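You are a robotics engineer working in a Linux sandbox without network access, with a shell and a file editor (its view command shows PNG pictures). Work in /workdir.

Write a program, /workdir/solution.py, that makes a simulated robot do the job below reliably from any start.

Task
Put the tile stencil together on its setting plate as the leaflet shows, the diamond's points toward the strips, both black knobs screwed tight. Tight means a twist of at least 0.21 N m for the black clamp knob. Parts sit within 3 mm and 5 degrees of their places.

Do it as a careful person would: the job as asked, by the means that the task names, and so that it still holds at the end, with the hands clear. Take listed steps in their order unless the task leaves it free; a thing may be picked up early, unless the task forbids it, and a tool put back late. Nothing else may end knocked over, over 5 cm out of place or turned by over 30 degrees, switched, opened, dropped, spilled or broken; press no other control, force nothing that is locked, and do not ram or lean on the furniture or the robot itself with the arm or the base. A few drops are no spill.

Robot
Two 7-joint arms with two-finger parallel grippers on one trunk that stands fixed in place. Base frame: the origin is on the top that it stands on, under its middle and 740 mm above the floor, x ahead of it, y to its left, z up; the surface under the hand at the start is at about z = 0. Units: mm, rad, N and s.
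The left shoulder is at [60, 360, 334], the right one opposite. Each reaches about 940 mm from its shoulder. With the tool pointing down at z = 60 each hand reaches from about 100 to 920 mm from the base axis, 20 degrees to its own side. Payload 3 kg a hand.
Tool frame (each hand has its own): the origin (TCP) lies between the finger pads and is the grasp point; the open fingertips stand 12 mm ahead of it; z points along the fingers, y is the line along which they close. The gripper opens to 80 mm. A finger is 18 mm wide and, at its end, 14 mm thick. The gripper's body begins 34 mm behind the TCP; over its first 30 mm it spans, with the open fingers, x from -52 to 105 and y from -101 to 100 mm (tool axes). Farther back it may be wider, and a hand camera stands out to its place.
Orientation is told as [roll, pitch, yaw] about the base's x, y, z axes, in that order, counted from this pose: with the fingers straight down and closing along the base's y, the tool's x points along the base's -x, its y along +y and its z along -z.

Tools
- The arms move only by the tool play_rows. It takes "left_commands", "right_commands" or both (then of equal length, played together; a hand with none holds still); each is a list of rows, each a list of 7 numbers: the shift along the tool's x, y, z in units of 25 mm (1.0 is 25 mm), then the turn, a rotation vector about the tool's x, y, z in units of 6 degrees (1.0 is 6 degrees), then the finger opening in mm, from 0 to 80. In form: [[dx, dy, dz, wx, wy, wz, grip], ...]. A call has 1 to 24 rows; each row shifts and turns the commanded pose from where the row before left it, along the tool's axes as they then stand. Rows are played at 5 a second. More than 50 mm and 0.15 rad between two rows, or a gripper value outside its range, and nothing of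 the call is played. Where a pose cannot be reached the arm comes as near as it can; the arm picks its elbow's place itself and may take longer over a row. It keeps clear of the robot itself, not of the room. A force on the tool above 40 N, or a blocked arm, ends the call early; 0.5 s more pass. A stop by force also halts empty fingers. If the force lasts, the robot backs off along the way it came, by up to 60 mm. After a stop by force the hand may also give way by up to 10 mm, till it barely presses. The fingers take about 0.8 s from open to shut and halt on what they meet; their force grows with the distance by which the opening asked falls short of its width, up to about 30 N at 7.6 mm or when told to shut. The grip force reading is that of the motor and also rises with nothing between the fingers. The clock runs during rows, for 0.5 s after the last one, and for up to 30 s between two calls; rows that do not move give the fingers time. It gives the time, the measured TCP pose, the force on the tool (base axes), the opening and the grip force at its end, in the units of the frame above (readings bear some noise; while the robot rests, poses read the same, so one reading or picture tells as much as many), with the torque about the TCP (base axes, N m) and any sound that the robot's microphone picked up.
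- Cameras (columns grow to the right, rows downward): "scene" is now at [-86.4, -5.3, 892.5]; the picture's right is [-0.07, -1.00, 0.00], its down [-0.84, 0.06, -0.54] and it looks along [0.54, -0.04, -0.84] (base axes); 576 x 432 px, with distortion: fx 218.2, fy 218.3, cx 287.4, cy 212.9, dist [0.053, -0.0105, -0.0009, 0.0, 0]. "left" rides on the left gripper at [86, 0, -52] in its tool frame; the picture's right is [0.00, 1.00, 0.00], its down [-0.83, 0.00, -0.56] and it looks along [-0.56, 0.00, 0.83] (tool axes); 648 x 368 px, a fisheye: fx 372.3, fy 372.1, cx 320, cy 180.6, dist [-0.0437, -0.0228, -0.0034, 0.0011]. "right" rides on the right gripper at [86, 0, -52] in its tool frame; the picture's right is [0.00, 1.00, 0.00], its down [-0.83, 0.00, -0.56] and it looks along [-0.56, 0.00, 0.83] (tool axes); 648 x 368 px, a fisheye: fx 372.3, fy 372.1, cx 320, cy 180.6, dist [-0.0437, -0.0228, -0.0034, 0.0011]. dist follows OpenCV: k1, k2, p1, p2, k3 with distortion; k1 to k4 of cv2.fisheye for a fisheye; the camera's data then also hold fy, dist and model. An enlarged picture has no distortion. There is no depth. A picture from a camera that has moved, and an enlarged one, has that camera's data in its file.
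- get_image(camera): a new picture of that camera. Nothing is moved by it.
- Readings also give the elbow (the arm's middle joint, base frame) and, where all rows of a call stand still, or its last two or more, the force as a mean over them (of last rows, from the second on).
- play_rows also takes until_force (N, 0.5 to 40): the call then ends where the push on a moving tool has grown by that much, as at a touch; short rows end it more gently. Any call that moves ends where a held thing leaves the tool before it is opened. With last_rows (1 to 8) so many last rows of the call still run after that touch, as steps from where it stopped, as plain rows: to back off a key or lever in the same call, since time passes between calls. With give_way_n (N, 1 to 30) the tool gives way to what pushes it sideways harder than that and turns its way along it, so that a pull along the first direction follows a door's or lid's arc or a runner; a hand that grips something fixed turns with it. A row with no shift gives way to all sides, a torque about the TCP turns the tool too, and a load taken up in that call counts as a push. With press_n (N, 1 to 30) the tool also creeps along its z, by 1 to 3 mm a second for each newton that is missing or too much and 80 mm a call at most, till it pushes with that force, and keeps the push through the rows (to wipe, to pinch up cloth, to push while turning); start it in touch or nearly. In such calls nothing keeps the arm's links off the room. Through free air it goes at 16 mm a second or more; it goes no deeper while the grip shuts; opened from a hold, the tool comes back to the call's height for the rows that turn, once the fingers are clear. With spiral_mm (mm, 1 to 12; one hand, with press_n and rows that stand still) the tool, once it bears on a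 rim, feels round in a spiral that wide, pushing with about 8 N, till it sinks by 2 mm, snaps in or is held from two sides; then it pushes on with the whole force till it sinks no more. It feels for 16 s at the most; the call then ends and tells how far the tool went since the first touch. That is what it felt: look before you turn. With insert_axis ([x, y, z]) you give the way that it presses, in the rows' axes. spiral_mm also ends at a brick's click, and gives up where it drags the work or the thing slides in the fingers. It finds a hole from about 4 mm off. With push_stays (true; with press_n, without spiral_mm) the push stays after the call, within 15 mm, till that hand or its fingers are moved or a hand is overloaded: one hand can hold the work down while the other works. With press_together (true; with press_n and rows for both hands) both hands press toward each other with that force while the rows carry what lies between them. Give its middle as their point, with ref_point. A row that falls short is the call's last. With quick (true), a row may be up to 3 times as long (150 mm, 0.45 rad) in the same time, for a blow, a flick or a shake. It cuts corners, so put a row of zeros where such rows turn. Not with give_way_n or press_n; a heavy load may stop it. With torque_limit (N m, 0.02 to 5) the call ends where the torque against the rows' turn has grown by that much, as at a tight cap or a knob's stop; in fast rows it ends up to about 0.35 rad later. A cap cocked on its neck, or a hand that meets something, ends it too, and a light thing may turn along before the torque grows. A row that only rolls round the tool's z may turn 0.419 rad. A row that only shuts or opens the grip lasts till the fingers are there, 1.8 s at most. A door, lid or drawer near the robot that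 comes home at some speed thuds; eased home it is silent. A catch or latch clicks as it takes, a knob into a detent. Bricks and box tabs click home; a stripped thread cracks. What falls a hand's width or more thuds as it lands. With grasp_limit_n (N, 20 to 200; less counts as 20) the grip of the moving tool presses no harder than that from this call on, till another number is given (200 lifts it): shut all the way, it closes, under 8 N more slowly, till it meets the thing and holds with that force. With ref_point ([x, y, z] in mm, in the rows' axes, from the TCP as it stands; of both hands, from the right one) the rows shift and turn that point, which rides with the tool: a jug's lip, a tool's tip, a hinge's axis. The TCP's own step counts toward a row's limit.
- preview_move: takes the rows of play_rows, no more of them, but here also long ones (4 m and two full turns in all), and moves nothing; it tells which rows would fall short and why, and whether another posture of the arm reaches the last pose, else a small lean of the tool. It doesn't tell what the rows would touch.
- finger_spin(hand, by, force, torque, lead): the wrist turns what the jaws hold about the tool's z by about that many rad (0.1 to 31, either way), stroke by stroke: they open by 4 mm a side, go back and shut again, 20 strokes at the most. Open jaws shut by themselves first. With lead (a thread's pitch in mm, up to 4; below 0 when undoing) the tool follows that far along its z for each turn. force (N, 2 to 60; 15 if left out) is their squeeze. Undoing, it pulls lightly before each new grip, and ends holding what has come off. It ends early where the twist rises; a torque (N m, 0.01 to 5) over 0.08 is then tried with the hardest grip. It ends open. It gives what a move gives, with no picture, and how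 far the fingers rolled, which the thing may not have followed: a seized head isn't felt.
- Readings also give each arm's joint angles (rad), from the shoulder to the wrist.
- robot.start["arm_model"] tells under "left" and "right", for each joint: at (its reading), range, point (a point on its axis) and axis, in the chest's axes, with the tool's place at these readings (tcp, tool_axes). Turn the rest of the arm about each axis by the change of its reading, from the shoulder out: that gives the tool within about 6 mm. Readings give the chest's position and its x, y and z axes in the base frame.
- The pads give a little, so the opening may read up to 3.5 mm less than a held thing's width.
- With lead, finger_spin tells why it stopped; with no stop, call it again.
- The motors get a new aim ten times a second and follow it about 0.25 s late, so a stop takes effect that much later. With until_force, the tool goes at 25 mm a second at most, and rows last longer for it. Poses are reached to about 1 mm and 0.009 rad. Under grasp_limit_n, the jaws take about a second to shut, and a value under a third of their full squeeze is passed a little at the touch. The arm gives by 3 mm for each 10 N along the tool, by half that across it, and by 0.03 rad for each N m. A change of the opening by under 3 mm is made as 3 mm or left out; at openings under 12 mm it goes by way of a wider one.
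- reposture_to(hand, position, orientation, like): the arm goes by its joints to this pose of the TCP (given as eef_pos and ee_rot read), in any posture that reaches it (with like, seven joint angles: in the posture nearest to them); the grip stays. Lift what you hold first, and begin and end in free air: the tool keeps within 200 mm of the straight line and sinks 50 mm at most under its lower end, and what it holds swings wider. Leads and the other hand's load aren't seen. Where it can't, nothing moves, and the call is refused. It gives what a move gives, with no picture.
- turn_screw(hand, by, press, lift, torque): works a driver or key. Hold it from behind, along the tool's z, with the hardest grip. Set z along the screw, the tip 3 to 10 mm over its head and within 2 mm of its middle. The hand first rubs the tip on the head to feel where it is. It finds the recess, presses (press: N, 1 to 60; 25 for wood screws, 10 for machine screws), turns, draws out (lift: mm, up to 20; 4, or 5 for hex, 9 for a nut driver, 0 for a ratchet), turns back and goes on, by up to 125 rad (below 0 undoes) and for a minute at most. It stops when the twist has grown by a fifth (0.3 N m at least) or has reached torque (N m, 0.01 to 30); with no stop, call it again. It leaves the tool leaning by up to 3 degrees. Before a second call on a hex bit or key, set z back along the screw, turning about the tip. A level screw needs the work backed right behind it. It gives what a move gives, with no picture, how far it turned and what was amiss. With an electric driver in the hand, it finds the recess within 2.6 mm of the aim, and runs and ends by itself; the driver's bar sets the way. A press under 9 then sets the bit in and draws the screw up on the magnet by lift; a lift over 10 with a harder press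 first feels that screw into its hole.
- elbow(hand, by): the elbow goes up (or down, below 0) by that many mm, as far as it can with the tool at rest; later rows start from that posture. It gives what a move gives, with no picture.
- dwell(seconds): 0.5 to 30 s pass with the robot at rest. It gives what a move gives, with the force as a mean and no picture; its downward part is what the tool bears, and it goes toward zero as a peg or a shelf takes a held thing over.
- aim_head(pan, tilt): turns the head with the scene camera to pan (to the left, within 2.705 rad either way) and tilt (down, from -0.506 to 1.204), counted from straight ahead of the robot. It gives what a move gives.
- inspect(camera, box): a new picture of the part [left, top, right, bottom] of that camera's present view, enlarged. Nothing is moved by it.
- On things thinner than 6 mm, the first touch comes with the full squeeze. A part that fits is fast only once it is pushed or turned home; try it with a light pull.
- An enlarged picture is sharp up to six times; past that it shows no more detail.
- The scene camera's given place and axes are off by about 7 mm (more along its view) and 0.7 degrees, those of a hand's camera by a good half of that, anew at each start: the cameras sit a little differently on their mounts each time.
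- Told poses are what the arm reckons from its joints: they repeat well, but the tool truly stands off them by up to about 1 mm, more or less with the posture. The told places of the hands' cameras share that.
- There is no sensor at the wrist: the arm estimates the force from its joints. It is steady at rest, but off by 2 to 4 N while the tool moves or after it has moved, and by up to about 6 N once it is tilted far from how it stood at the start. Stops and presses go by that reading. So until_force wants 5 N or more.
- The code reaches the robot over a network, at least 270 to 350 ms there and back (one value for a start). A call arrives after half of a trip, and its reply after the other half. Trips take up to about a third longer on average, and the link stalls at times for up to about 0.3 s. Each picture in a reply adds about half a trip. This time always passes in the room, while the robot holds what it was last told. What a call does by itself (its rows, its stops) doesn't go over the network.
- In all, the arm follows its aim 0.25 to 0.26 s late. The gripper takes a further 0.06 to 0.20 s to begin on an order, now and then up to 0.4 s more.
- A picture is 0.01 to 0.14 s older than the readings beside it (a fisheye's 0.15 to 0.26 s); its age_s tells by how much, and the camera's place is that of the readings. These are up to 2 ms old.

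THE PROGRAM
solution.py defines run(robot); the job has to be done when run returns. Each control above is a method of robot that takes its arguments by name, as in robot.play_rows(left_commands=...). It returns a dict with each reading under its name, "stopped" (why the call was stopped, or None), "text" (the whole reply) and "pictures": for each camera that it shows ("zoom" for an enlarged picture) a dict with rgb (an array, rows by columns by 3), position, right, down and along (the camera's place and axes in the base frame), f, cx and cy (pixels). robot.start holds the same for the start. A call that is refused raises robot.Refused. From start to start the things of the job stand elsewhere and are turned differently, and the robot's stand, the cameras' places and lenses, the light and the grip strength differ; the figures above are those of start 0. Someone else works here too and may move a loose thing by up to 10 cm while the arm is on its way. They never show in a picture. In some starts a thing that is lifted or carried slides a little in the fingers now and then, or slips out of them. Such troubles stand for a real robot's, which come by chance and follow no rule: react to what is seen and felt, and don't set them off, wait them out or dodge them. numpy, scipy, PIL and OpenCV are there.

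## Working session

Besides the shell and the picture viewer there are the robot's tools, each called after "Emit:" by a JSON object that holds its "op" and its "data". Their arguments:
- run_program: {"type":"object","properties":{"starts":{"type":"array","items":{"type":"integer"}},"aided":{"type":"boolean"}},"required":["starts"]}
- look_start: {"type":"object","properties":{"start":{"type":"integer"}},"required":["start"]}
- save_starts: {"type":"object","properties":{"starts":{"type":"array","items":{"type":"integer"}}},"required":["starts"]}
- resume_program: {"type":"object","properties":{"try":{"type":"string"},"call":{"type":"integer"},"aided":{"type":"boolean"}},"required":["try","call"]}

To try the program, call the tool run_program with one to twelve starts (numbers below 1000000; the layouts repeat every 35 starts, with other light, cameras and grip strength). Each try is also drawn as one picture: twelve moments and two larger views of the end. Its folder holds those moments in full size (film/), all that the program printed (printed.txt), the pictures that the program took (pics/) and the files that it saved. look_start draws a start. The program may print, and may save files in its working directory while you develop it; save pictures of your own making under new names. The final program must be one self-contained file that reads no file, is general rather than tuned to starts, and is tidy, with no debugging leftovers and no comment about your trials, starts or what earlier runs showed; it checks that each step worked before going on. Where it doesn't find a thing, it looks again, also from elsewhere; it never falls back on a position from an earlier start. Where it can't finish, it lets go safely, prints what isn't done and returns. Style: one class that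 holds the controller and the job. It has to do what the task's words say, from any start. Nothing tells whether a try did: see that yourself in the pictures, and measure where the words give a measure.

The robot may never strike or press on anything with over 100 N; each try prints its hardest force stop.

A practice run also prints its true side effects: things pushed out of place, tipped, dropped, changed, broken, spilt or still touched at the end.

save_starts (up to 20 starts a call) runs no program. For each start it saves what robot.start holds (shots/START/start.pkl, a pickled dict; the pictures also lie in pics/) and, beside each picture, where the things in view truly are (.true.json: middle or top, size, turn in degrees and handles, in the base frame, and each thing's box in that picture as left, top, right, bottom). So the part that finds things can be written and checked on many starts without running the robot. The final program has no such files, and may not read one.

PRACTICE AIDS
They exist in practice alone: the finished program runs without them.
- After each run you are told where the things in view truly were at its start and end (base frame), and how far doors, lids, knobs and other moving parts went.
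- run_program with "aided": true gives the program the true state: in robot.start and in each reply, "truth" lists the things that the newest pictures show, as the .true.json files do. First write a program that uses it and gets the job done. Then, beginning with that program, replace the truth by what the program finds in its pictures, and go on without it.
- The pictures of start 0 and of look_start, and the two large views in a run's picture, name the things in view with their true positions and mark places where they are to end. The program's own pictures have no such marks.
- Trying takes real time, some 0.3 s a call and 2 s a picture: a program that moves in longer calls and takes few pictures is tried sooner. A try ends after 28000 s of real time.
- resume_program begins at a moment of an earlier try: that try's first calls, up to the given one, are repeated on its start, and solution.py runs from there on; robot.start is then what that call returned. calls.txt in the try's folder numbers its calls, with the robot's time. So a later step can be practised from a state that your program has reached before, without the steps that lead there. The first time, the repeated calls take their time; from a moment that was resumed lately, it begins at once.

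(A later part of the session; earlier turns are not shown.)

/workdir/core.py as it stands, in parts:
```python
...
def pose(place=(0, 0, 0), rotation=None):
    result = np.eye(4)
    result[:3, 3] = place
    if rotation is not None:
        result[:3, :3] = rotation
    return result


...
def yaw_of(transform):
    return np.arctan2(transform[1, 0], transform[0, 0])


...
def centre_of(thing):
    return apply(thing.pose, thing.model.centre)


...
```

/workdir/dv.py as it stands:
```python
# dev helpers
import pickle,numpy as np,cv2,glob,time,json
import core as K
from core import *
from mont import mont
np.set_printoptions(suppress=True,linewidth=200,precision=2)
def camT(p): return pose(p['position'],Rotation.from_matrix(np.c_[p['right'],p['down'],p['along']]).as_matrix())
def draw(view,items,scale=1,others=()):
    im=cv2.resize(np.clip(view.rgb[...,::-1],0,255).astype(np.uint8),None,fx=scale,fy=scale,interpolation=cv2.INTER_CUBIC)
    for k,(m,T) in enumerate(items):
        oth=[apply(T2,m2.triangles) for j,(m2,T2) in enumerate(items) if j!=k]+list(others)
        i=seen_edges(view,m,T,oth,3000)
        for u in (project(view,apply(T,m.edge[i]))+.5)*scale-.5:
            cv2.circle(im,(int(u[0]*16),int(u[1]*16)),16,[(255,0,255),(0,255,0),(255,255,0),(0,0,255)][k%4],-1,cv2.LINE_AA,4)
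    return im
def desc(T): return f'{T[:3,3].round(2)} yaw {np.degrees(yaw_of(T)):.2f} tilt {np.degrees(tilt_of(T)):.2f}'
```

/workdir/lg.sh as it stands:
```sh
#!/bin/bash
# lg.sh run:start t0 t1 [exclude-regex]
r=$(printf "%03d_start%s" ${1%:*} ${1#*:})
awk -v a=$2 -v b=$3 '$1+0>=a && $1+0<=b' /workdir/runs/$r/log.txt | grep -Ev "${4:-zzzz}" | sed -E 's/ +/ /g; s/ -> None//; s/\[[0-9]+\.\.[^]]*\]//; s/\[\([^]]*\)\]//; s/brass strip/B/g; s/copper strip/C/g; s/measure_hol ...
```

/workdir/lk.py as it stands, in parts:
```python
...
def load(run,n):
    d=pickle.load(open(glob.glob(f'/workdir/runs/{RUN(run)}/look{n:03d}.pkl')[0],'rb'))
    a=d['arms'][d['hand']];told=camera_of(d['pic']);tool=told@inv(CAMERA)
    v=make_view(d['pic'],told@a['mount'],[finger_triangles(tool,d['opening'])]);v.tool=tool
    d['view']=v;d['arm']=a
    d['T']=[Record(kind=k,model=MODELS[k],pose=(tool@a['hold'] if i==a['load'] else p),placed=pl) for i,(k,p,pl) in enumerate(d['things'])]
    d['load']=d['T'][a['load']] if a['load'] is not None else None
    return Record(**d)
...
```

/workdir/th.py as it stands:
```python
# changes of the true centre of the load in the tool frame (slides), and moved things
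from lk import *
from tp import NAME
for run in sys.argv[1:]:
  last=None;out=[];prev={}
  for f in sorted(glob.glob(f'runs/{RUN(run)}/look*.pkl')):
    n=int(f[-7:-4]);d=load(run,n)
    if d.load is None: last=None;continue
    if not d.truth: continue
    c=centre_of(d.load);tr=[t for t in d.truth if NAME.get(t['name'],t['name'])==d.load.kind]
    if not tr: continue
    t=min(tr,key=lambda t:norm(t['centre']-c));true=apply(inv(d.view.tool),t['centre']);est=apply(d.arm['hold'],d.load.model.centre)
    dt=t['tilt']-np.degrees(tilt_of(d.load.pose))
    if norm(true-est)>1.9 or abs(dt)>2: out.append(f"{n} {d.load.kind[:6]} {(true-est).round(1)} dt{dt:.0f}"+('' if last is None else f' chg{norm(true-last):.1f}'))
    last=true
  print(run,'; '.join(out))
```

```bash
cd /workdir; (./lg.sh 13:0 745 930 ; ./lg.sh 13:3 650 830; ./lg.sh 13:3 935 1110 )| grep -E " mh |feel|mb |finger_spin" | cut -c1-150; python3 lk.py 13:0 a 3 0.66 87 87o 88 96 96o 97;  python3 lk.py 13:3 b 3 0.66 88 89o 90 104 105 106; python3 -c "
import cv2,numpy as np;cv2.imwrite('v/a.png',np.vstack([cv2.imread('v/a.png'),cv2.imread('v/b.png')]))"; grep -n "look" runs/013_start3/log.txt | tail -22 | awk '{print $2,$6}' | tr '\n' ' '; ls runs/013_start0
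```

```text
 747.8 mh view93 hold(1.5,0.0,18.9 y-121.8 t179.4) world(352.6,-180.4,61.8 y-123.3 t0.9) n1 met 0.61 col 0.96 sh 0.56 
 753.5 mh view94 hold(1.8,0.2,18.8 y-123.2 t179.1) world(369.6,69.7,77.6 y-53.8 t0.6) n1 met 0.64 col 0.97 sh 0.56 
 753.5 mb view94 frame(384.6,156.6,19.1 y80.0 t0.1) n1 met 0.63 col 0.88 sh 0.30 
 756.0 mh view95 hold(1.9,0.2,18.7 y-124.7 t179.2) world(369.5,69.8,59.9 y-53.4 t0.5) n1 met 0.66 col 0.98 sh 0.56 
 756.0 mb view95 frame(384.4,156.7,19.2 y80.0 t0.1) n1 met 0.62 col 0.86 sh 0.25 
 758.5 mh view96 hold(1.9,0.2,18.8 y-126.4 t179.1) world(369.4,69.5,59.4 y-53.5 t0.2) n1 met 0.66 col 0.98 sh 0.55 
 758.5 mb view96 frame(384.6,156.4,19.0 y80.0 t0.1) n1 met 0.64 col 0.87 sh 0.26 
 760.8 feel left (370.8,69.5,63.6 y178.5 t179.1) -> 6.63 at(370.9,69.8,70.2 y179.1 t179.2) F[0.2, 1.0, 3.2] 
 760.8 # 396 finger_spin None | 
 825.4 # 397 finger_spin None | 
 887.3 # 398 finger_spin the twist at the wrist rose to the torque asked for | 
 918.3 mb view97 frame(384.7,155.9,18.7 y79.5 t0.2) n1 met 0.63 col 0.88 sh 0.41 
 654.9 mh view86 hold(0.8,0.1,18.7 y-121.1 t179.8) world(352.0,12.1,76.1 y-60.6 t0.6) n1 met 0.76 col 0.98 sh 0.66 
 654.9 mb view86 frame(353.1,100.5,18.9 y-90.6 t0.2) n1 met 0.59 col 0.77 sh 0.34 
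 657.7 mh view87 hold(0.9,0.2,18.6 y-121.6 t179.6) world(352.6,12.5,58.9 y-60.2 t0.4) n1 met 0.74 col 0.98 sh 0.66 
 657.7 mb view87 frame(352.9,100.5,18.9 y-90.6 t0.2) n1 met 0.63 col 0.77 sh 0.26 
 660.2 mh view88 hold(0.9,0.3,18.6 y-121.8 t179.4) world(352.5,12.6,59.2 y-59.9 t0.7) n1 met 0.74 col 0.98 sh 0.66 
 660.2 mb view88 frame(352.8,100.5,18.8 y-90.6 t0.3) n1 met 0.63 col 0.78 sh 0.27 
 662.8 mh view89 hold(0.9,0.2,18.6 y-121.7 t179.6) world(351.5,12.8,59.2 y-60.5 t0.1) n1 met 0.74 col 0.98 sh 0.66 
 662.8 mb view89 frame(352.9,100.8,18.9 y-90.5 t0.3) n1 met 0.64 col 0.80 sh 0.26 
 665.0 feel left (353.0,12.4,63.0 y177.7 t179.9) -> 7.10 at(353.9,13.1,70.0 y177.6 t179.5) F[-1.4, 0.4, 2.2] 
 665.0 # 380 finger_spin None | 
 728.2 # 381 finger_spin None | 
 788.1 # 382 finger_spin the twist at the wrist rose to the torque asked for | 
 817.5 mb view90 frame(352.5,100.2,18.7 y-90.4 t0.2) n1 met 0.66 col 0.91 sh 0.34 
 938.5 mh view99 hold(0.7,0.1,18.6 y168.0 t179.4) world(354.4,188.2,75.9 y12.7 t0.3) n1 met 0.78 col 0.97 sh 0.66 
 938.5 mb view99 frame(350.4,100.4,18.5 y-90.3 t0.2) n1 met 0.67 col 0.86 sh 0.32 
 941.0 mh view100 hold(1.2,0.1,18.4 y169.3 t178.9) world(350.6,188.3,59.4 y13.4 t0.5) n1 met 0.73 col 0.96 sh 0.67 
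 941.0 mb view100 frame(350.4,100.4,18.4 y-90.3 t0.1) n1 met 0.68 col 0.80 sh 0.25 
 943.7 mh view101 hold(0.9,0.1,18.6 y170.5 t179.2) world(350.9,188.7,58.5 y13.5 t0.1) n1 met 0.73 col 0.97 sh 0.66 
 943.7 mb view101 frame(350.3,100.4,18.3 y-90.3 t0.1) n1 met 0.69 col 0.80 sh 0.26 
 946.2 mh view102 hold(1.0,0.1,18.5 y171.2 t179.1) world(351.0,188.1,59.0 y14.2 t0.1) n1 met 0.74 col 0.97 sh 0.66 
 946.2 mb view102 frame(350.4,100.3,18.3 y-90.3 t0.1) n1 met 0.75 col 0.82 sh 0.27 
 948.8 feel left (351.5,188.3,62.9 y-174.1 t179.1) -> 7.43 at(352.7,188.7,70.2 y-174.3 t179.2) F[-0.4, 1.1, 2.4] 
 948.8 # 441 finger_spin None | 
1013.3 # 442 finger_spin None | 
1073.9 # 443 finger_spin the twist at the wrist rose to the torque asked for | 
1103.2 mb view103 frame(352.0,100.0,19.2 y-90.3 t0.1) n1 met 0.60 col 0.89 sh 0.43 
619.1 view82 626.5 view83 636.8 view84 647.8 view85 654.9 view86 657.7 view87 660.2 view88 662.8 view89 817.5 view90 827.9 view91 844.6 view92 862.1 view93 878.7 view94 897.3 view95 911.8 view96 916.5 view97 927.3 view98 938.5 view99 941.0 view100 943.7 view101 946.2 view102 look call calls.txt
film
film.png
log.txt
look001.pkl
look002.pkl
look003.pkl
look004.pkl
look005.pkl
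look006.pkl
look007.pkl
look008.pkl
look009.pkl
look010.pkl
look011.pkl
look012.pkl
look013.pkl
look014.pkl
look015.pkl
look016.pkl
look017.pkl
look018.pkl
look019.pkl
look020.pkl
look021.pkl
look022.pkl
look023.pkl
look024.pkl
look025.pkl
look026.pkl
look027.pkl
look028.pkl
look029.pkl
look030.pkl
look031.pkl
look032.pkl
look033.pkl
look034.pkl
look035.pkl
look036.pkl
look037.pkl
look038.pkl
look039.pkl
look040.pkl
look041.pkl
look042.pkl
look043.pkl
look044.pkl
look045.pkl
look046.pkl
look047.pkl
look048.pkl
look049.pkl
look050.pkl
look051.pkl
look052.pkl
look053.pkl
look054.pkl
look055.pkl
look056.pkl
look057.pkl
look058.pkl
look059.pkl
look060.pkl
look061.pkl
look062.pkl
look063.pkl
look064.pkl
look065.pkl
look066.pkl
look067.pkl
look068.pkl
look069.pkl
look070.pkl
look071.pkl
look072.pkl
look073.pkl
look074.pkl
look075.pkl
look076.pkl
look077.pkl
look078.pkl
look079.pkl
look080.pkl
look081.pkl
look082.pkl
look083.pkl
look084.pkl
look085.pkl
look086.pkl
look087.pkl
look088.pkl
look089.pkl
look090.pkl
look091.pkl
look092.pkl
look093.pkl
look094.pkl
look095.pkl
look096.pkl
look097.pkl
pics
printed.txt
solution.pyTraceback (most recent call last):
  File "/workdir/lk.py", line 17, in <module>
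    over=n.endswith('o');d=load(run,int(n.rstrip('o')))
                           ~~~~^^^^^^^^^^^^^^^^^^^^^^^^
  File "/workdir/lk.py", line 7, in load
    d=pickle.load(open(glob.glob(f'/workdir/runs/{RUN(run)}/look{n:03d}.pkl')[0],'rb'))
                       ~~~~~~~~~~~~~~~~~~~~~~~~~~~~~~~~~~~~~~~~~~~~~~~~~~~~~~^^^
IndexError: list index out of range
Traceback (most recent call last):
  File "<string>", line 2, in <module>
    import cv2,numpy as np;cv2.imwrite('v/a.png',np.vstack([cv2.imread('v/a.png'),cv2.imread('v/b.png')]))
                                                 ~~~~~~~~~^^^^^^^^^^^^^^^^^^^^^^^^^^^^^^^^^^^^^^^^^^^^^^^
ValueError: all the input array dimensions except for the concatenation axis must match exactly, but along dimension 1, the array at index 0 has size 1284 and the array at index 1 has size 1498
```

View /workdir/v/a.png

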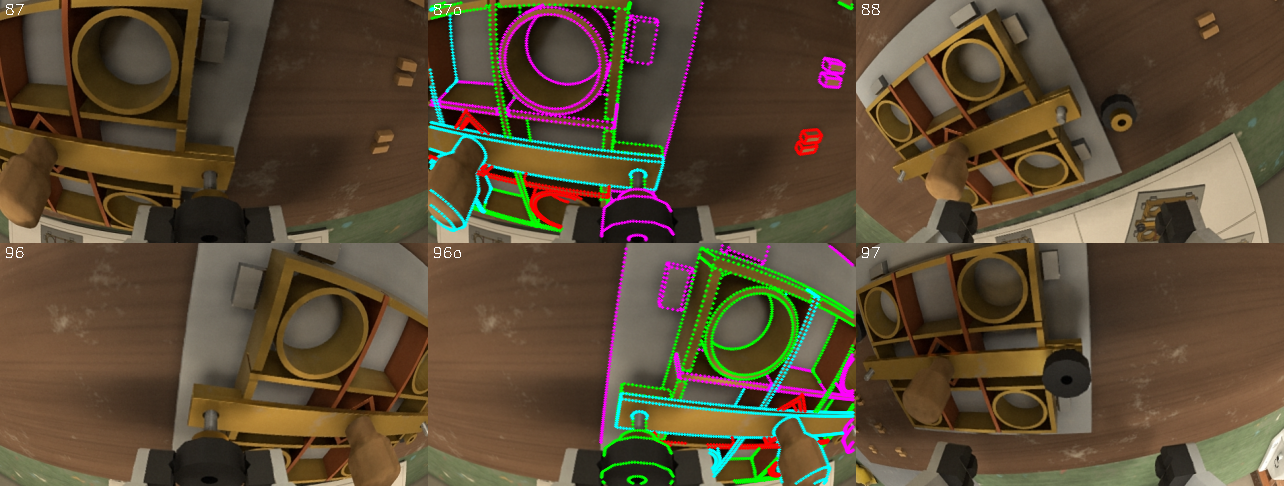

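```bash
cd /workdir
python3 - <<'E'
from lk import *
for run,ns in (('13:0',(84,85,86,87,95,96)),('13:3',(87,88,89,101,102))):
  for n in ns:
    d=load(run,n);c=centre_of(d.load)
    k=min((t for t in d.truth if 'knob' in t['name']),key=lambda t:norm(t['centre']-c));f=[t for t in d.truth if 'frame' in t['name']][0]
    fr=[t for t in d.T if t.kind=='frame'][0]
    print(run,n,'knob true',k['centre'],'est',c.round(1),'frame true',f['centre'],f['yaw'],'est',fr.pose[:3,3].round(1),round(np.degrees(yaw_of(fr.pose)),1), 'tool',d.view.tool[:3,3].round(1))
print(d.truth[0])
E
```

```text
13:0 84 knob true [401.0, 243.0, 68.0] est [399.8 243.3  68.7] frame true [386.0, 156.0, 37.0] 80.0 est [384.  156.3  19. ] 80.0 tool [400.8 243.3  77.5]
13:0 85 knob true [401.0, 243.0, 68.0] est [399.5 242.8  69. ] frame true [386.0, 156.0, 37.0] 80.0 est [384.1 156.2  18.7] 80.0 tool [400.4 242.8  77.9]
13:0 86 knob true [401.0, 243.0, 68.0] est [399.4 242.9  68.6] frame true [386.0, 156.0, 37.0] 80.0 est [384.4 156.2  18.7] 80.0 tool [400.4 242.8  77.4]
13:0 87 knob true [402.0, 243.0, 67.0] est [400.  242.5  68.5] frame true [386.0, 156.0, 37.0] 80.0 est [384.3 156.2  18.6] 80.0 tool [401.4 242.4  77. ]
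13:0 95 knob true [371.0, 70.0, 68.0] est [369.5  69.8  69.3] frame true [386.0, 156.0, 37.0] 80.0 est [384.6 156.6  19.1] 80.0 tool [371.   69.8  78.7]
13:0 96 knob true [371.0, 70.0, 68.0] est [369.4  69.5  68.9] frame true [386.0, 156.0, 37.0] 80.0 est [384.4 156.7  19.2] 80.0 tool [371.   69.5  78.1]
13:3 87 knob true [354.0, 12.0, 68.0] est [352.8  12.4  68.3] frame true [353.0, 100.0, 37.0] 90.0 est [353.1 100.5  18.9] -90.6 tool [353.5  12.3  77.5]
13:3 88 knob true [354.0, 12.0, 68.0] est [352.4  12.5  68.7] frame true [353.0, 100.0, 37.0] 90.0 est [352.9 100.5  18.9] -90.6 tool [353.3  12.3  77.8]
13:3 89 knob true [353.0, 12.0, 68.0] est [351.6  12.8  68.6] frame true [353.0, 100.0, 37.0] 90.0 est [352.8 100.5  18.8] -90.6 tool [352.4  12.7  77.8]
13:3 101 knob true [353.0, 189.0, 67.0] est [350.6 188.6  68.1] frame true [352.0, 100.0, 37.0] 90.0 est [350.4 100.4  18.4] -90.3 tool [351.5 188.6  77. ]
13:3 102 knob true [353.0, 188.0, 68.0] est [351.2 188.2  68.5] frame true [352.0, 100.0, 37.0] 90.0 est [350.3 100.4  18.3] -90.3 tool [351.8 188.1  77.5]
{'name': 'setting plate', 'centre': [353.0, 100.0, 19.0], 'size': [210.0, 210.0, 14.0], 'yaw': -90.0, 'tilt': 0, 'foot_top_z': [12.0, 26.0]}
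```

```bash
cd /workdir; echo 13:13; ./lg.sh 13:13 205 230 "set_grip|measure_base" | sed 's/would fall short://' | awk '!s[$0]++' | head -24 | cut -c1-175; echo 13:17; grep -n "stopped in\|40 N\|force on the tool \(rose\|was\|above\)" runs/013_start17/log.txt | grep -v "as much as" | cut -c1-200; ./lg.sh 13:17 630 640 "set_grip|measure_base" | awk '!s[$0]++' | head -12;  echo 13:0; grep -B12 "missed" runs/013_start0/log.txt | head -14 | sed -E 's/ +/ /g' | cut -c1-170; echo 13:3;  grep -B7 -A3 "not seen" runs/013_start3/log.txt | head -12 | sed -E 's/ +/ /g' | cut -c1-170; grep -B7 "missed" runs/013_start3/log.txt | head -8 | sed -E 's/ +/ /g' | cut -c1-170
```

```text
13:13
 205.9 look right -> view27 call 105 q[ 1.38 0.52 -0.45 2.2 0.46 0.5 0.66] F[0.0, -1.6, 0.3] 
 205.9 mh view27 hold(-0.3,0.9,21.4 y-180.0 t179.0) world(399.7,70.9,43.2 y-4.4 t1.3) n1 met 0.59 col 0.97 sh 0.59 
 208.2 look right -> view28 call 107 q[ 1.4 0.53 -0.46 2.19 0.44 0.53 0.68] F[0.7, -0.4, 0.8] 
 208.2 mh view28 hold(-0.3,0.6,21.4 y179.9 t179.8) world(399.9,70.0,43.7 y-4.3 t0.9) n1 met 0.60 col 0.88 sh 0.60 
 211.0 feel right (399.5,69.8,40.4 y175.6 t179.7) -> 0.00 at(399.5,69.8,40.4 y175.6 t179.7) F[1.0, -0.9, 4.8] 
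 211.0 = insert -> (0.0,24.0,0.0 y0.0 t0.0) 
 219.4 travel right (360.6,18.8,155.3 y175.6 t179.7) -> True 
 219.4 look right -> view29 call 115 q[ 1.52 0.14 -0.61 2.45 0.14 0.58 0.88] F[0.5, 0.2, 1.0] 
 219.4 check_seated B(399.9,70.3,19.0 y-4.3 t0.1) (0.0,24.0,0.0 y0.0 t0.0) view29 [0.6 0.61 1.24 0.76 2.92] 
 219.4 = install -> True [3.6s]
 219.4 install B 
 219.4 approach B 
 224.5 travel right (297.1,278.5,151.5 y-89.6 t176.6)  -> True 
 224.5 look right -> view30 call 118 q[ 1.38 0.6 -0.17 1.71 0.07 0.8 -0.39] F[-0.2, -0.8, 0.2] 
 224.5 observe B(249.5,316.2,13.5 y90.4 t3.4) view30 25 -> True B(239.2,319.8,6.6 y88.8 t16.5) n11 met 0.72 col 0.99 sh 0.91 
 224.5 approach RAISED Setback('no way to take a B')
 224.5 install RAISED Setback('no way to take a B')
 224.5 free_hands 
 224.5 install B 
 224.5 approach B 
 224.5 cpu 44.082033603000006
13:17
411: 620.6     # 313 reposture_to stopped (left hand): the force on the tool passed its limit at 40 N (the readings are from after the stop); th |  
 635.8 reposture right [-2.3 -0.2 0. 1. 0. 1.8 0. ] -> True 
 635.8 # 318 preview left hand would fall short: row 23 (row 23: the arm would meet the robot's body; short by 27.0 mm and 0.0 rad; no clear posture reaches the last pose
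 635.8 travel left (228.6,-330.3,80.2 y-176.1 t134.0)  -> False 
 635.8 approach RAISED Setback('no way to take a diamond')
 635.8 install RAISED Setback('no way to take a diamond')
 635.8 free_hands 
 635.8 cpu 90.85670637199999
13:0
 221.4 # 104 preview right hand would fall short: row 21, 22, 23 (row 21: the arm would meet the robot's body; short by 27.0 mm and 0.0 rad; no clear posture reaches the 
 221.4 travel right (302.9,349.2,134.4 y-90.2 t165.0) [3..(247.3,413.5,33.3 y-90.2 t165.0)] -> False 
 221.4 travel right (192.9,349.4,135.2 y-90.2 t165.0) [3..(247.3,413.5,33.3 y-90.2 t165.0)] -> False 
 228.6 reposture right [-2.3 -0.2 0. 1. 0. 1.8 0. ] -> True 
 233.5 reposture left [ 0.2 -0.45 0. 2.4 0. 1.19 0.2 ] -> True 
 237.9 travel left (303.2,447.6,148.4 y-89.9 t150.0) [3..(247.4,469.2,37.0 y-89.9 t150.0)] -> True 
 237.9 look left -> view23 call 110 tool(303.0,446.6,148.3 y-90.2 t149.7) q[-0.23 -0.35 -0.38 2.97 0.41 0.85 0.67] F[0.7, -0.6, 2.6] 
 237.9 observe brass strip(247.1,415.4,12.1 y-90.1 t0.4) view23 25 -> True brass strip(241.7,413.5,14.7 y86.9 t19.1) n11 met 0.78 col 0.95 sh 1.00 [1.0s]
 237.9 = approach -> plan[left brass strip(241.7,413.5,14.7 y86.9 t19.1) tool(251.0,461.1,48.9 y-85.0 t156.4) grasp(53.8,0.0,25.0 y180.0 t150.0)] [3.8s]
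 237.9 take plan[left brass strip(241.7,413.5,14.7 y86.9 t19.1) tool(251.0,461.1,48.9 y-85.0 t156.4) grasp(53.8,0.0,25.0 y180.0 t150.0)]
 245.5 feel left (251.0,461.1,48.9 y-85.0 t156.4) -> 0.00 at(251.0,461.1,48.9 y-85.0 t156.4) F[2.1, 1.4, 1.9] 
 247.2 set_grip left 0.00 -> 0.00 
 247.2 take RAISED Setback('the fingers missed the brass strip')
 247.2 install RAISED Setback('the fingers missed the brass strip')
13:3
 208.2 feel right (246.8,312.2,37.0 y-90.1 t149.9) -> 0.00 at(246.8,312.2,37.0 y-90.1 t149.9) F[-1.0, 0.5, 0.2] 
 209.9 set_grip right 0.00 -> 2.70 
 212.4 look right -> view24 call 129 tool(246.7,294.6,79.8 y-89.9 t149.9) q[ 1.09 0.69 0.26 1.99 0.46 -0.03 -0.79] F[-0.1, 0.2, -2.6] 
 212.4 measure_hold right view24 -> None hold(-34.2,-1.9,48.5 y1.8 t150.0) world(248.7,348.5,54.9 y-91.7 t0.8) n1 met 0.47 col 0.95 sh 0.49 
 212.4 insert right [(0.0,-24.0,0.0 y0.0 t0.0),(0.0,-24.0,0.0 y180.0 t0.0)]
 223.3 travel right (328.5,153.4,86.2 y91.2 t150.1) [(328.5,153.4,44.2 y91.2 t150.1)] -> True 
 223.3 look right -> view25 call 134 tool(328.5,153.2,85.1 y91.1 t150.3) q[ 0.93 0.72 0.27 1.66 -0.4 1.3 -3.34] F[-2.2, 0.6, -1.9] 
 223.3 measure_hold RAISED Setback('the brass strip is not seen in the fingers')
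 223.3 insert RAISED Setback('the brass strip is not seen in the fingers')
 223.3 install RAISED Setback('the brass strip is not seen in the fingers')
 223.3 free_hands 
 225.6 put_down right
 485.0 look right -> view65 call 284 tool(234.8,-123.7,105.1 y-142.5 t157.8) q[ 0.77 -0.04 0.16 2.8 0.04 0.78 0.23] F[-0.7, 0.3, -1.1] 
 485.0 observe ring(219.0,-147.9,12.5 y9.8 t9.4) view65 25 -> True ring(216.3,-148.8,12.1 y40.3 t0.2) n11 met 0.75 col 0.99 sh 1.00 
 485.0 observe diamond(248.2,-243.3,12.2 y33.2 t0.3) view65 15 -> True diamond(248.4,-243.3,12.1 y32.1 t0.3) n11 met 0.80 col 1.00 sh 0.99 
 485.0 = approach -> plan[right ring(216.3,-148.8,12.1 y40.3 t0.2) tool(219.1,-146.4,36.1 y-139.7 t150.2) grasp(3.7,0.0,24.0 y180.0 t150.0)] [5.9s]
 485.0 take plan[right ring(216.3,-148.8,12.1 y40.3 t0.2) tool(219.1,-146.4,36.1 y-139.7 t150.2) grasp(3.7,0.0,24.0 y180.0 t150.0)]
 492.9 feel right (219.1,-146.4,36.1 y-139.7 t150.2) -> 0.00 at(219.1,-146.4,36.1 y-139.7 t150.2) F[-0.3, 1.3, 0.8] 
 495.0 set_grip right 0.00 -> 0.00 
 495.0 take RAISED Setback('the fingers missed the ring')
```

```bash
cd /workdir && wc -l src/*.py && cat src/10_geom.py src/20_models.py
```

```text
  168 src/10_geom.py
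   74 src/20_models.py
  148 src/30_vision.py
  152 src/40_find.py
  178 src/50_hand.py
  325 src/60_ctrl.py
  319 src/70_job.py
 1364 total
"""Assembles the tile stencil on its setting plate.

Parts are found by colour and shape, and measured by fitting the edges of their
models to the pictures. Lengths are in mm, angles in rad, poses are 4 x 4 matrices.
"""
import heapq
import itertools
from types import SimpleNamespace as Record

import cv2
import numpy as np
from scipy.optimize import least_squares
from scipy.spatial import cKDTree
from scipy.spatial.transform import Rotation

# ---------------------------------------------------------------- poses

X, Y, Z = np.eye(3)
TOOL_DOWN = np.diag([-1.0, 1.0, -1.0])
inv = np.linalg.inv
norm = np.linalg.norm


def turn(vector):
    return cv2.Rodrigues(np.asarray(vector, float))[0]


def turn_of(rotation):
    return Rotation.from_matrix(rotation[:3, :3]).as_rotvec()


def pose(place=(0, 0, 0), rotation=None):
    result = np.eye(4)
    result[:3, 3] = place
    if rotation is not None:
        result[:3, :3] = rotation
    return result


def flat(x, y, z, yaw=0.0):
    return pose((x, y, z), turn(Z * yaw))


def apply(transform, points):
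    return np.asarray(points) @ transform[:3, :3].T + transform[:3, 3]


def unit(vectors):
    return vectors / np.maximum(norm(vectors, axis=-1, keepdims=True), 1e-9)


def yaw_of(transform):
    return np.arctan2(transform[1, 0], transform[0, 0])


def tilt_of(transform):
    return np.arccos(np.clip(transform[2, 2], -1, 1))


def nudged(transform, step, centre):
    """Shifts a pose by step[:3] and turns it by step[3:] about a centre, in base axes."""
    rotation = turn(step[3:])
    return pose(centre + step[:3] - rotation @ centre, rotation) @ transform


def offset(a, b, point):
    """The shift of a point of the body, and the body's turn, from pose a to pose b."""
    return np.r_[apply(b, point) - apply(a, point), turn_of(b @ inv(a))]


def apart(a, b):
    """The distance and the angle between two poses."""
    change = inv(a) @ b
    return norm(change[:3, 3]), norm(turn_of(change))


def raised(transform, height):
    return pose(Z * height) @ transform


def blend(a, b, share):
    rotation = a[:3, :3] @ turn(turn_of(inv(a) @ b) * share)
    return pose(a[:3, 3] + share * (b[:3, 3] - a[:3, 3]), rotation)


# ---------------------------------------------------------------- shapes

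def prism(outline, low, high, place=np.eye(4)):
    """The faces of an outline drawn out along z."""
    outline = np.array(outline, float)
    if cv2.contourArea(outline.astype(np.float32), True) < 0:
        outline = outline[::-1]
    bottom, top = (np.c_[outline, np.full(len(outline), z)] for z in (low, high))
    sides = [np.array([bottom[i - 1], bottom[i], top[i], top[i - 1]]) for i in range(len(outline))]
    return [apply(place, face) for face in [bottom[::-1], top] + sides]


def block(xs, ys, zs):
    return prism([(xs[0], ys[0]), (xs[1], ys[0]), (xs[1], ys[1]), (xs[0], ys[1])], *zs)


def wall(outline, near, far, yaw=0.0):
    """An upright outline in x and z that fills y from near to far, then turned about z."""
    return prism(outline, -far, -near, flat(0, 0, 0, yaw) @ pose(rotation=turn(X * np.pi / 2)))


def lathe(profile, sides, x=0.0, phase=0.0):
    """The faces of an anticlockwise outline in radius and height, swept round z."""
    angles = phase + np.arange(sides) * 2 * np.pi / sides
    rims = [np.c_[x + r * np.cos(angles), r * np.sin(angles), np.full(sides, z)] for r, z in profile]
    faces = []
    for k, i in itertools.product(range(len(rims)), range(sides)):
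        faces.append(np.array([rims[k - 1][i - 1], rims[k - 1][i], rims[k][i], rims[k][i - 1]]))
    return faces


def triangles_of(face, normal):
    """Cuts a flat polygon into triangles by clipping its ears."""
    corners, result = list(face), []
    while len(corners) > 3:
        for i in range(len(corners)):
            ear = np.array([corners[i - 2], corners[i - 1], corners[i]])
            inward = np.cross(normal, np.roll(ear, -1, 0) - ear)
            depth = np.array(corners) @ inward.T - (inward * ear).sum(1)
            covered = (depth > -1e-6).all(1) & ((np.abs(depth) < 1e-6).sum(1) < 2)
            if inward[0] @ (ear[2] - ear[0]) > 1e-6 and not covered.any():
                break
        result.append(ear)
        del corners[i - 1]
    return result + [np.array(corners)]


def mesh(*pieces, spacing=2.0, least=1):
    """Triangles, edge samples and surface samples of (colour, faces) pieces."""
    triangles, colours, edges = [], [], []
    for colour, faces in pieces:
        sides = {}
        for face in faces:
            face = face[norm(face - np.roll(face, 1, 0), axis=1) > 1e-6]
            if len(face) < 3:
                continue
            normal = unit(np.cross(face, np.roll(face, -1, 0)).sum(0))
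            cut = triangles_of(face, normal)
            triangles += cut
            colours += [colour] * len(cut)
            for a, b in zip(face, np.roll(face, -1, 0)):
                sides.setdefault(tuple(sorted((tuple(a.round(3)), tuple(b.round(3))))), []).append(normal)
        for ends, normals in sides.items():
            a, b = np.array(ends)
            bend = normals[0] @ normals[-1]
            if bend < 0.9999:
                count = max(least, round(norm(b - a) / spacing))
                edges += [np.r_[a + (b - a) * (i + 0.5) / count, unit(b - a), normals[0], normals[-1], bend < 0.8]
                          for i in range(count)]
    triangles, edges = np.array(triangles), np.array(edges)
    across = np.cross(triangles[:, 1] - triangles[:, 0], triangles[:, 2] - triangles[:, 0])
    area = np.cumsum(norm(across, axis=1)) / 2
    count = int(area[-1] / (1.5 * spacing) ** 2)
    owner = np.searchsorted(area, (np.arange(count) + 0.5) * area[-1] / count)
    u, v = np.sqrt(np.arange(count) * 0.7548777 % 1), np.arange(count) * 0.5698403 % 1
    skin = np.einsum('nk,nkd->nd', np.c_[1 - u, u * (1 - v), u * v], triangles[owner])
    corners = np.unique(triangles.reshape(-1, 3).round(3), axis=0)
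    centre = (corners.min(0) + corners.max(0)) / 2
    return Record(triangles=triangles, colours=np.array(colours), edge=edges[:, :3], tangent=edges[:, 3:6],
                  flanks=edges[:, 6:12].reshape(-1, 2, 3), sharp=edges[:, 12] > 0, skin=skin,
                  skin_normal=unit(across)[owner], skin_colour=np.array(colours)[owner],
                  cloud=np.r_[skin, edges[:, :3]], corners=corners, centre=centre,
                  radius=norm(corners - centre, axis=1).max())


# ---------------------------------------------------------------- the kit

HEIGHT = 22.0        # of the frame, the strips, the rings and the diamond
PLATE_TOP = 6.0
STRIP_AT = 24.0      # from the stencil's middle to a strip
CELL_AT = 48.25      # from the stencil's middle to a corner cell
STUD_AT = 88.0
STUD_TOP = 38.0
BAR = 4.0            # thickness of the handle's bar
KNOB_TOP = 19.0
BOARD_TOP = 12.0


def notches(level, floor):
    """The outline of two chamfered notches in an edge at z = level, from -x to +x."""
    lead = level + 1.25 * np.sign(floor - level)
    shape = [(-3.1, level), (-1.9, lead), (-1.9, floor), (1.9, floor), (1.9, lead), (3.1, level)]
    return [(x + side * STRIP_AT, z) for side in (-1, 1) for x, z in shape]


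def strip_faces(tab, lower, upper):
    end = [(69.3, 0), (70.5, 1.2), (70.5, tab), (75, tab), (75, HEIGHT)]
    return wall(lower + end + upper[::-1] + [(-x, z) for x, z in end[::-1]], -1.5, 1.5)


def frame_pieces():
    pieces = []
    for side in (0, np.pi):
        for yaw, half, floor in ((side, 75, 14.7), (side + np.pi / 2, 71, 6.7)):
            outline = [(half, HEIGHT), (half, 0), (-half, 0), (-half, HEIGHT)] + notches(HEIGHT, floor)
            pieces.append(('brass', wall(outline, 71, 75, yaw)))
        sign = np.cos(side)
        pieces.append(('brass', block((75 * sign, 98 * sign), (-9.9, 9.9), (15.5, HEIGHT))))
        stud = [(0, HEIGHT), (3, HEIGHT), (3, STUD_TOP - 1.5), (2, STUD_TOP), (0, STUD_TOP)]
        pieces.append(('white', lathe(stud, 16, STUD_AT * sign)))
    return pieces


def plate_pieces():
    pieces = [('white', block((-105, 105), (-105, 105), (0, PLATE_TOP)))]
    lug = [(76, PLATE_TOP), (87, PLATE_TOP), (87, 14), (78.2, 14), (76, 11.5)]
    for quarter, at in itertools.product(range(4), (-56.1, 56.1)):
        pieces.append(('white', wall(lug, at - 9, at + 9, quarter * np.pi / 2)))
    return pieces


def handle_pieces():
    pieces = [('brass', block((-98, 98), (-9.85, 9.85), (0.2, BAR)))]
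    grip = [(0, BAR), (9, BAR), (9, 16), (14, 24.5), (14, 45), (10, 50), (0, 50)]
    pieces.append(('brass', lathe(grip, 20)))
    for side in (-1, 1):
        pieces.append(('black', lathe([(0, BAR - 0.1), (3.6, BAR - 0.1), (3.6, BAR + 0.01), (0, BAR + 0.01)], 16, side * STUD_AT)))
    return pieces


def tube(outer, inner, low, high, sides, phase=0.0):
    return lathe([(inner, low), (outer, low), (outer, high), (inner, high)], sides, phase=phase)


MODELS = {
    'board': mesh(('board', block((-165, 165), (-420, 420), (0, BOARD_TOP))), spacing=5.0),
    'leaflet': mesh(('white', wall([(0, 0), (1, 0), (154, 265), (153, 265)], -210, 210)), spacing=5.0),
    'holder': mesh(*[('brass', block((x - 8, x + 8), (y - 3, y + 3), (0, 7))) for x in (-50, 50) for y in (-5, 5)]),
    'plate': mesh(*plate_pieces()),
    'frame': mesh(*frame_pieces()),
    'brass strip': mesh(('brass', strip_faces(7.0, [], notches(HEIGHT, 10.7))), spacing=2.0, least=4),
    'copper strip': mesh(('copper', strip_faces(15.0, notches(0, 11.3), [])), spacing=2.0, least=4),
    'ring': mesh(('brass', tube(22, 19.35, 0, HEIGHT, 32)), spacing=1.5),
    'diamond': mesh(('copper', tube(15.5 * 2 ** 0.5, 12.55 * 2 ** 0.5, 0, HEIGHT, 4, np.pi / 4)), spacing=1.5),
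    'handle': mesh(*handle_pieces(), spacing=1.5),
    'knob': mesh(('black', tube(14, 3.4, 8, KNOB_TOP, 12)), ('brass', tube(8, 3.4, 0, 8, 16)), spacing=1.0),
}
```

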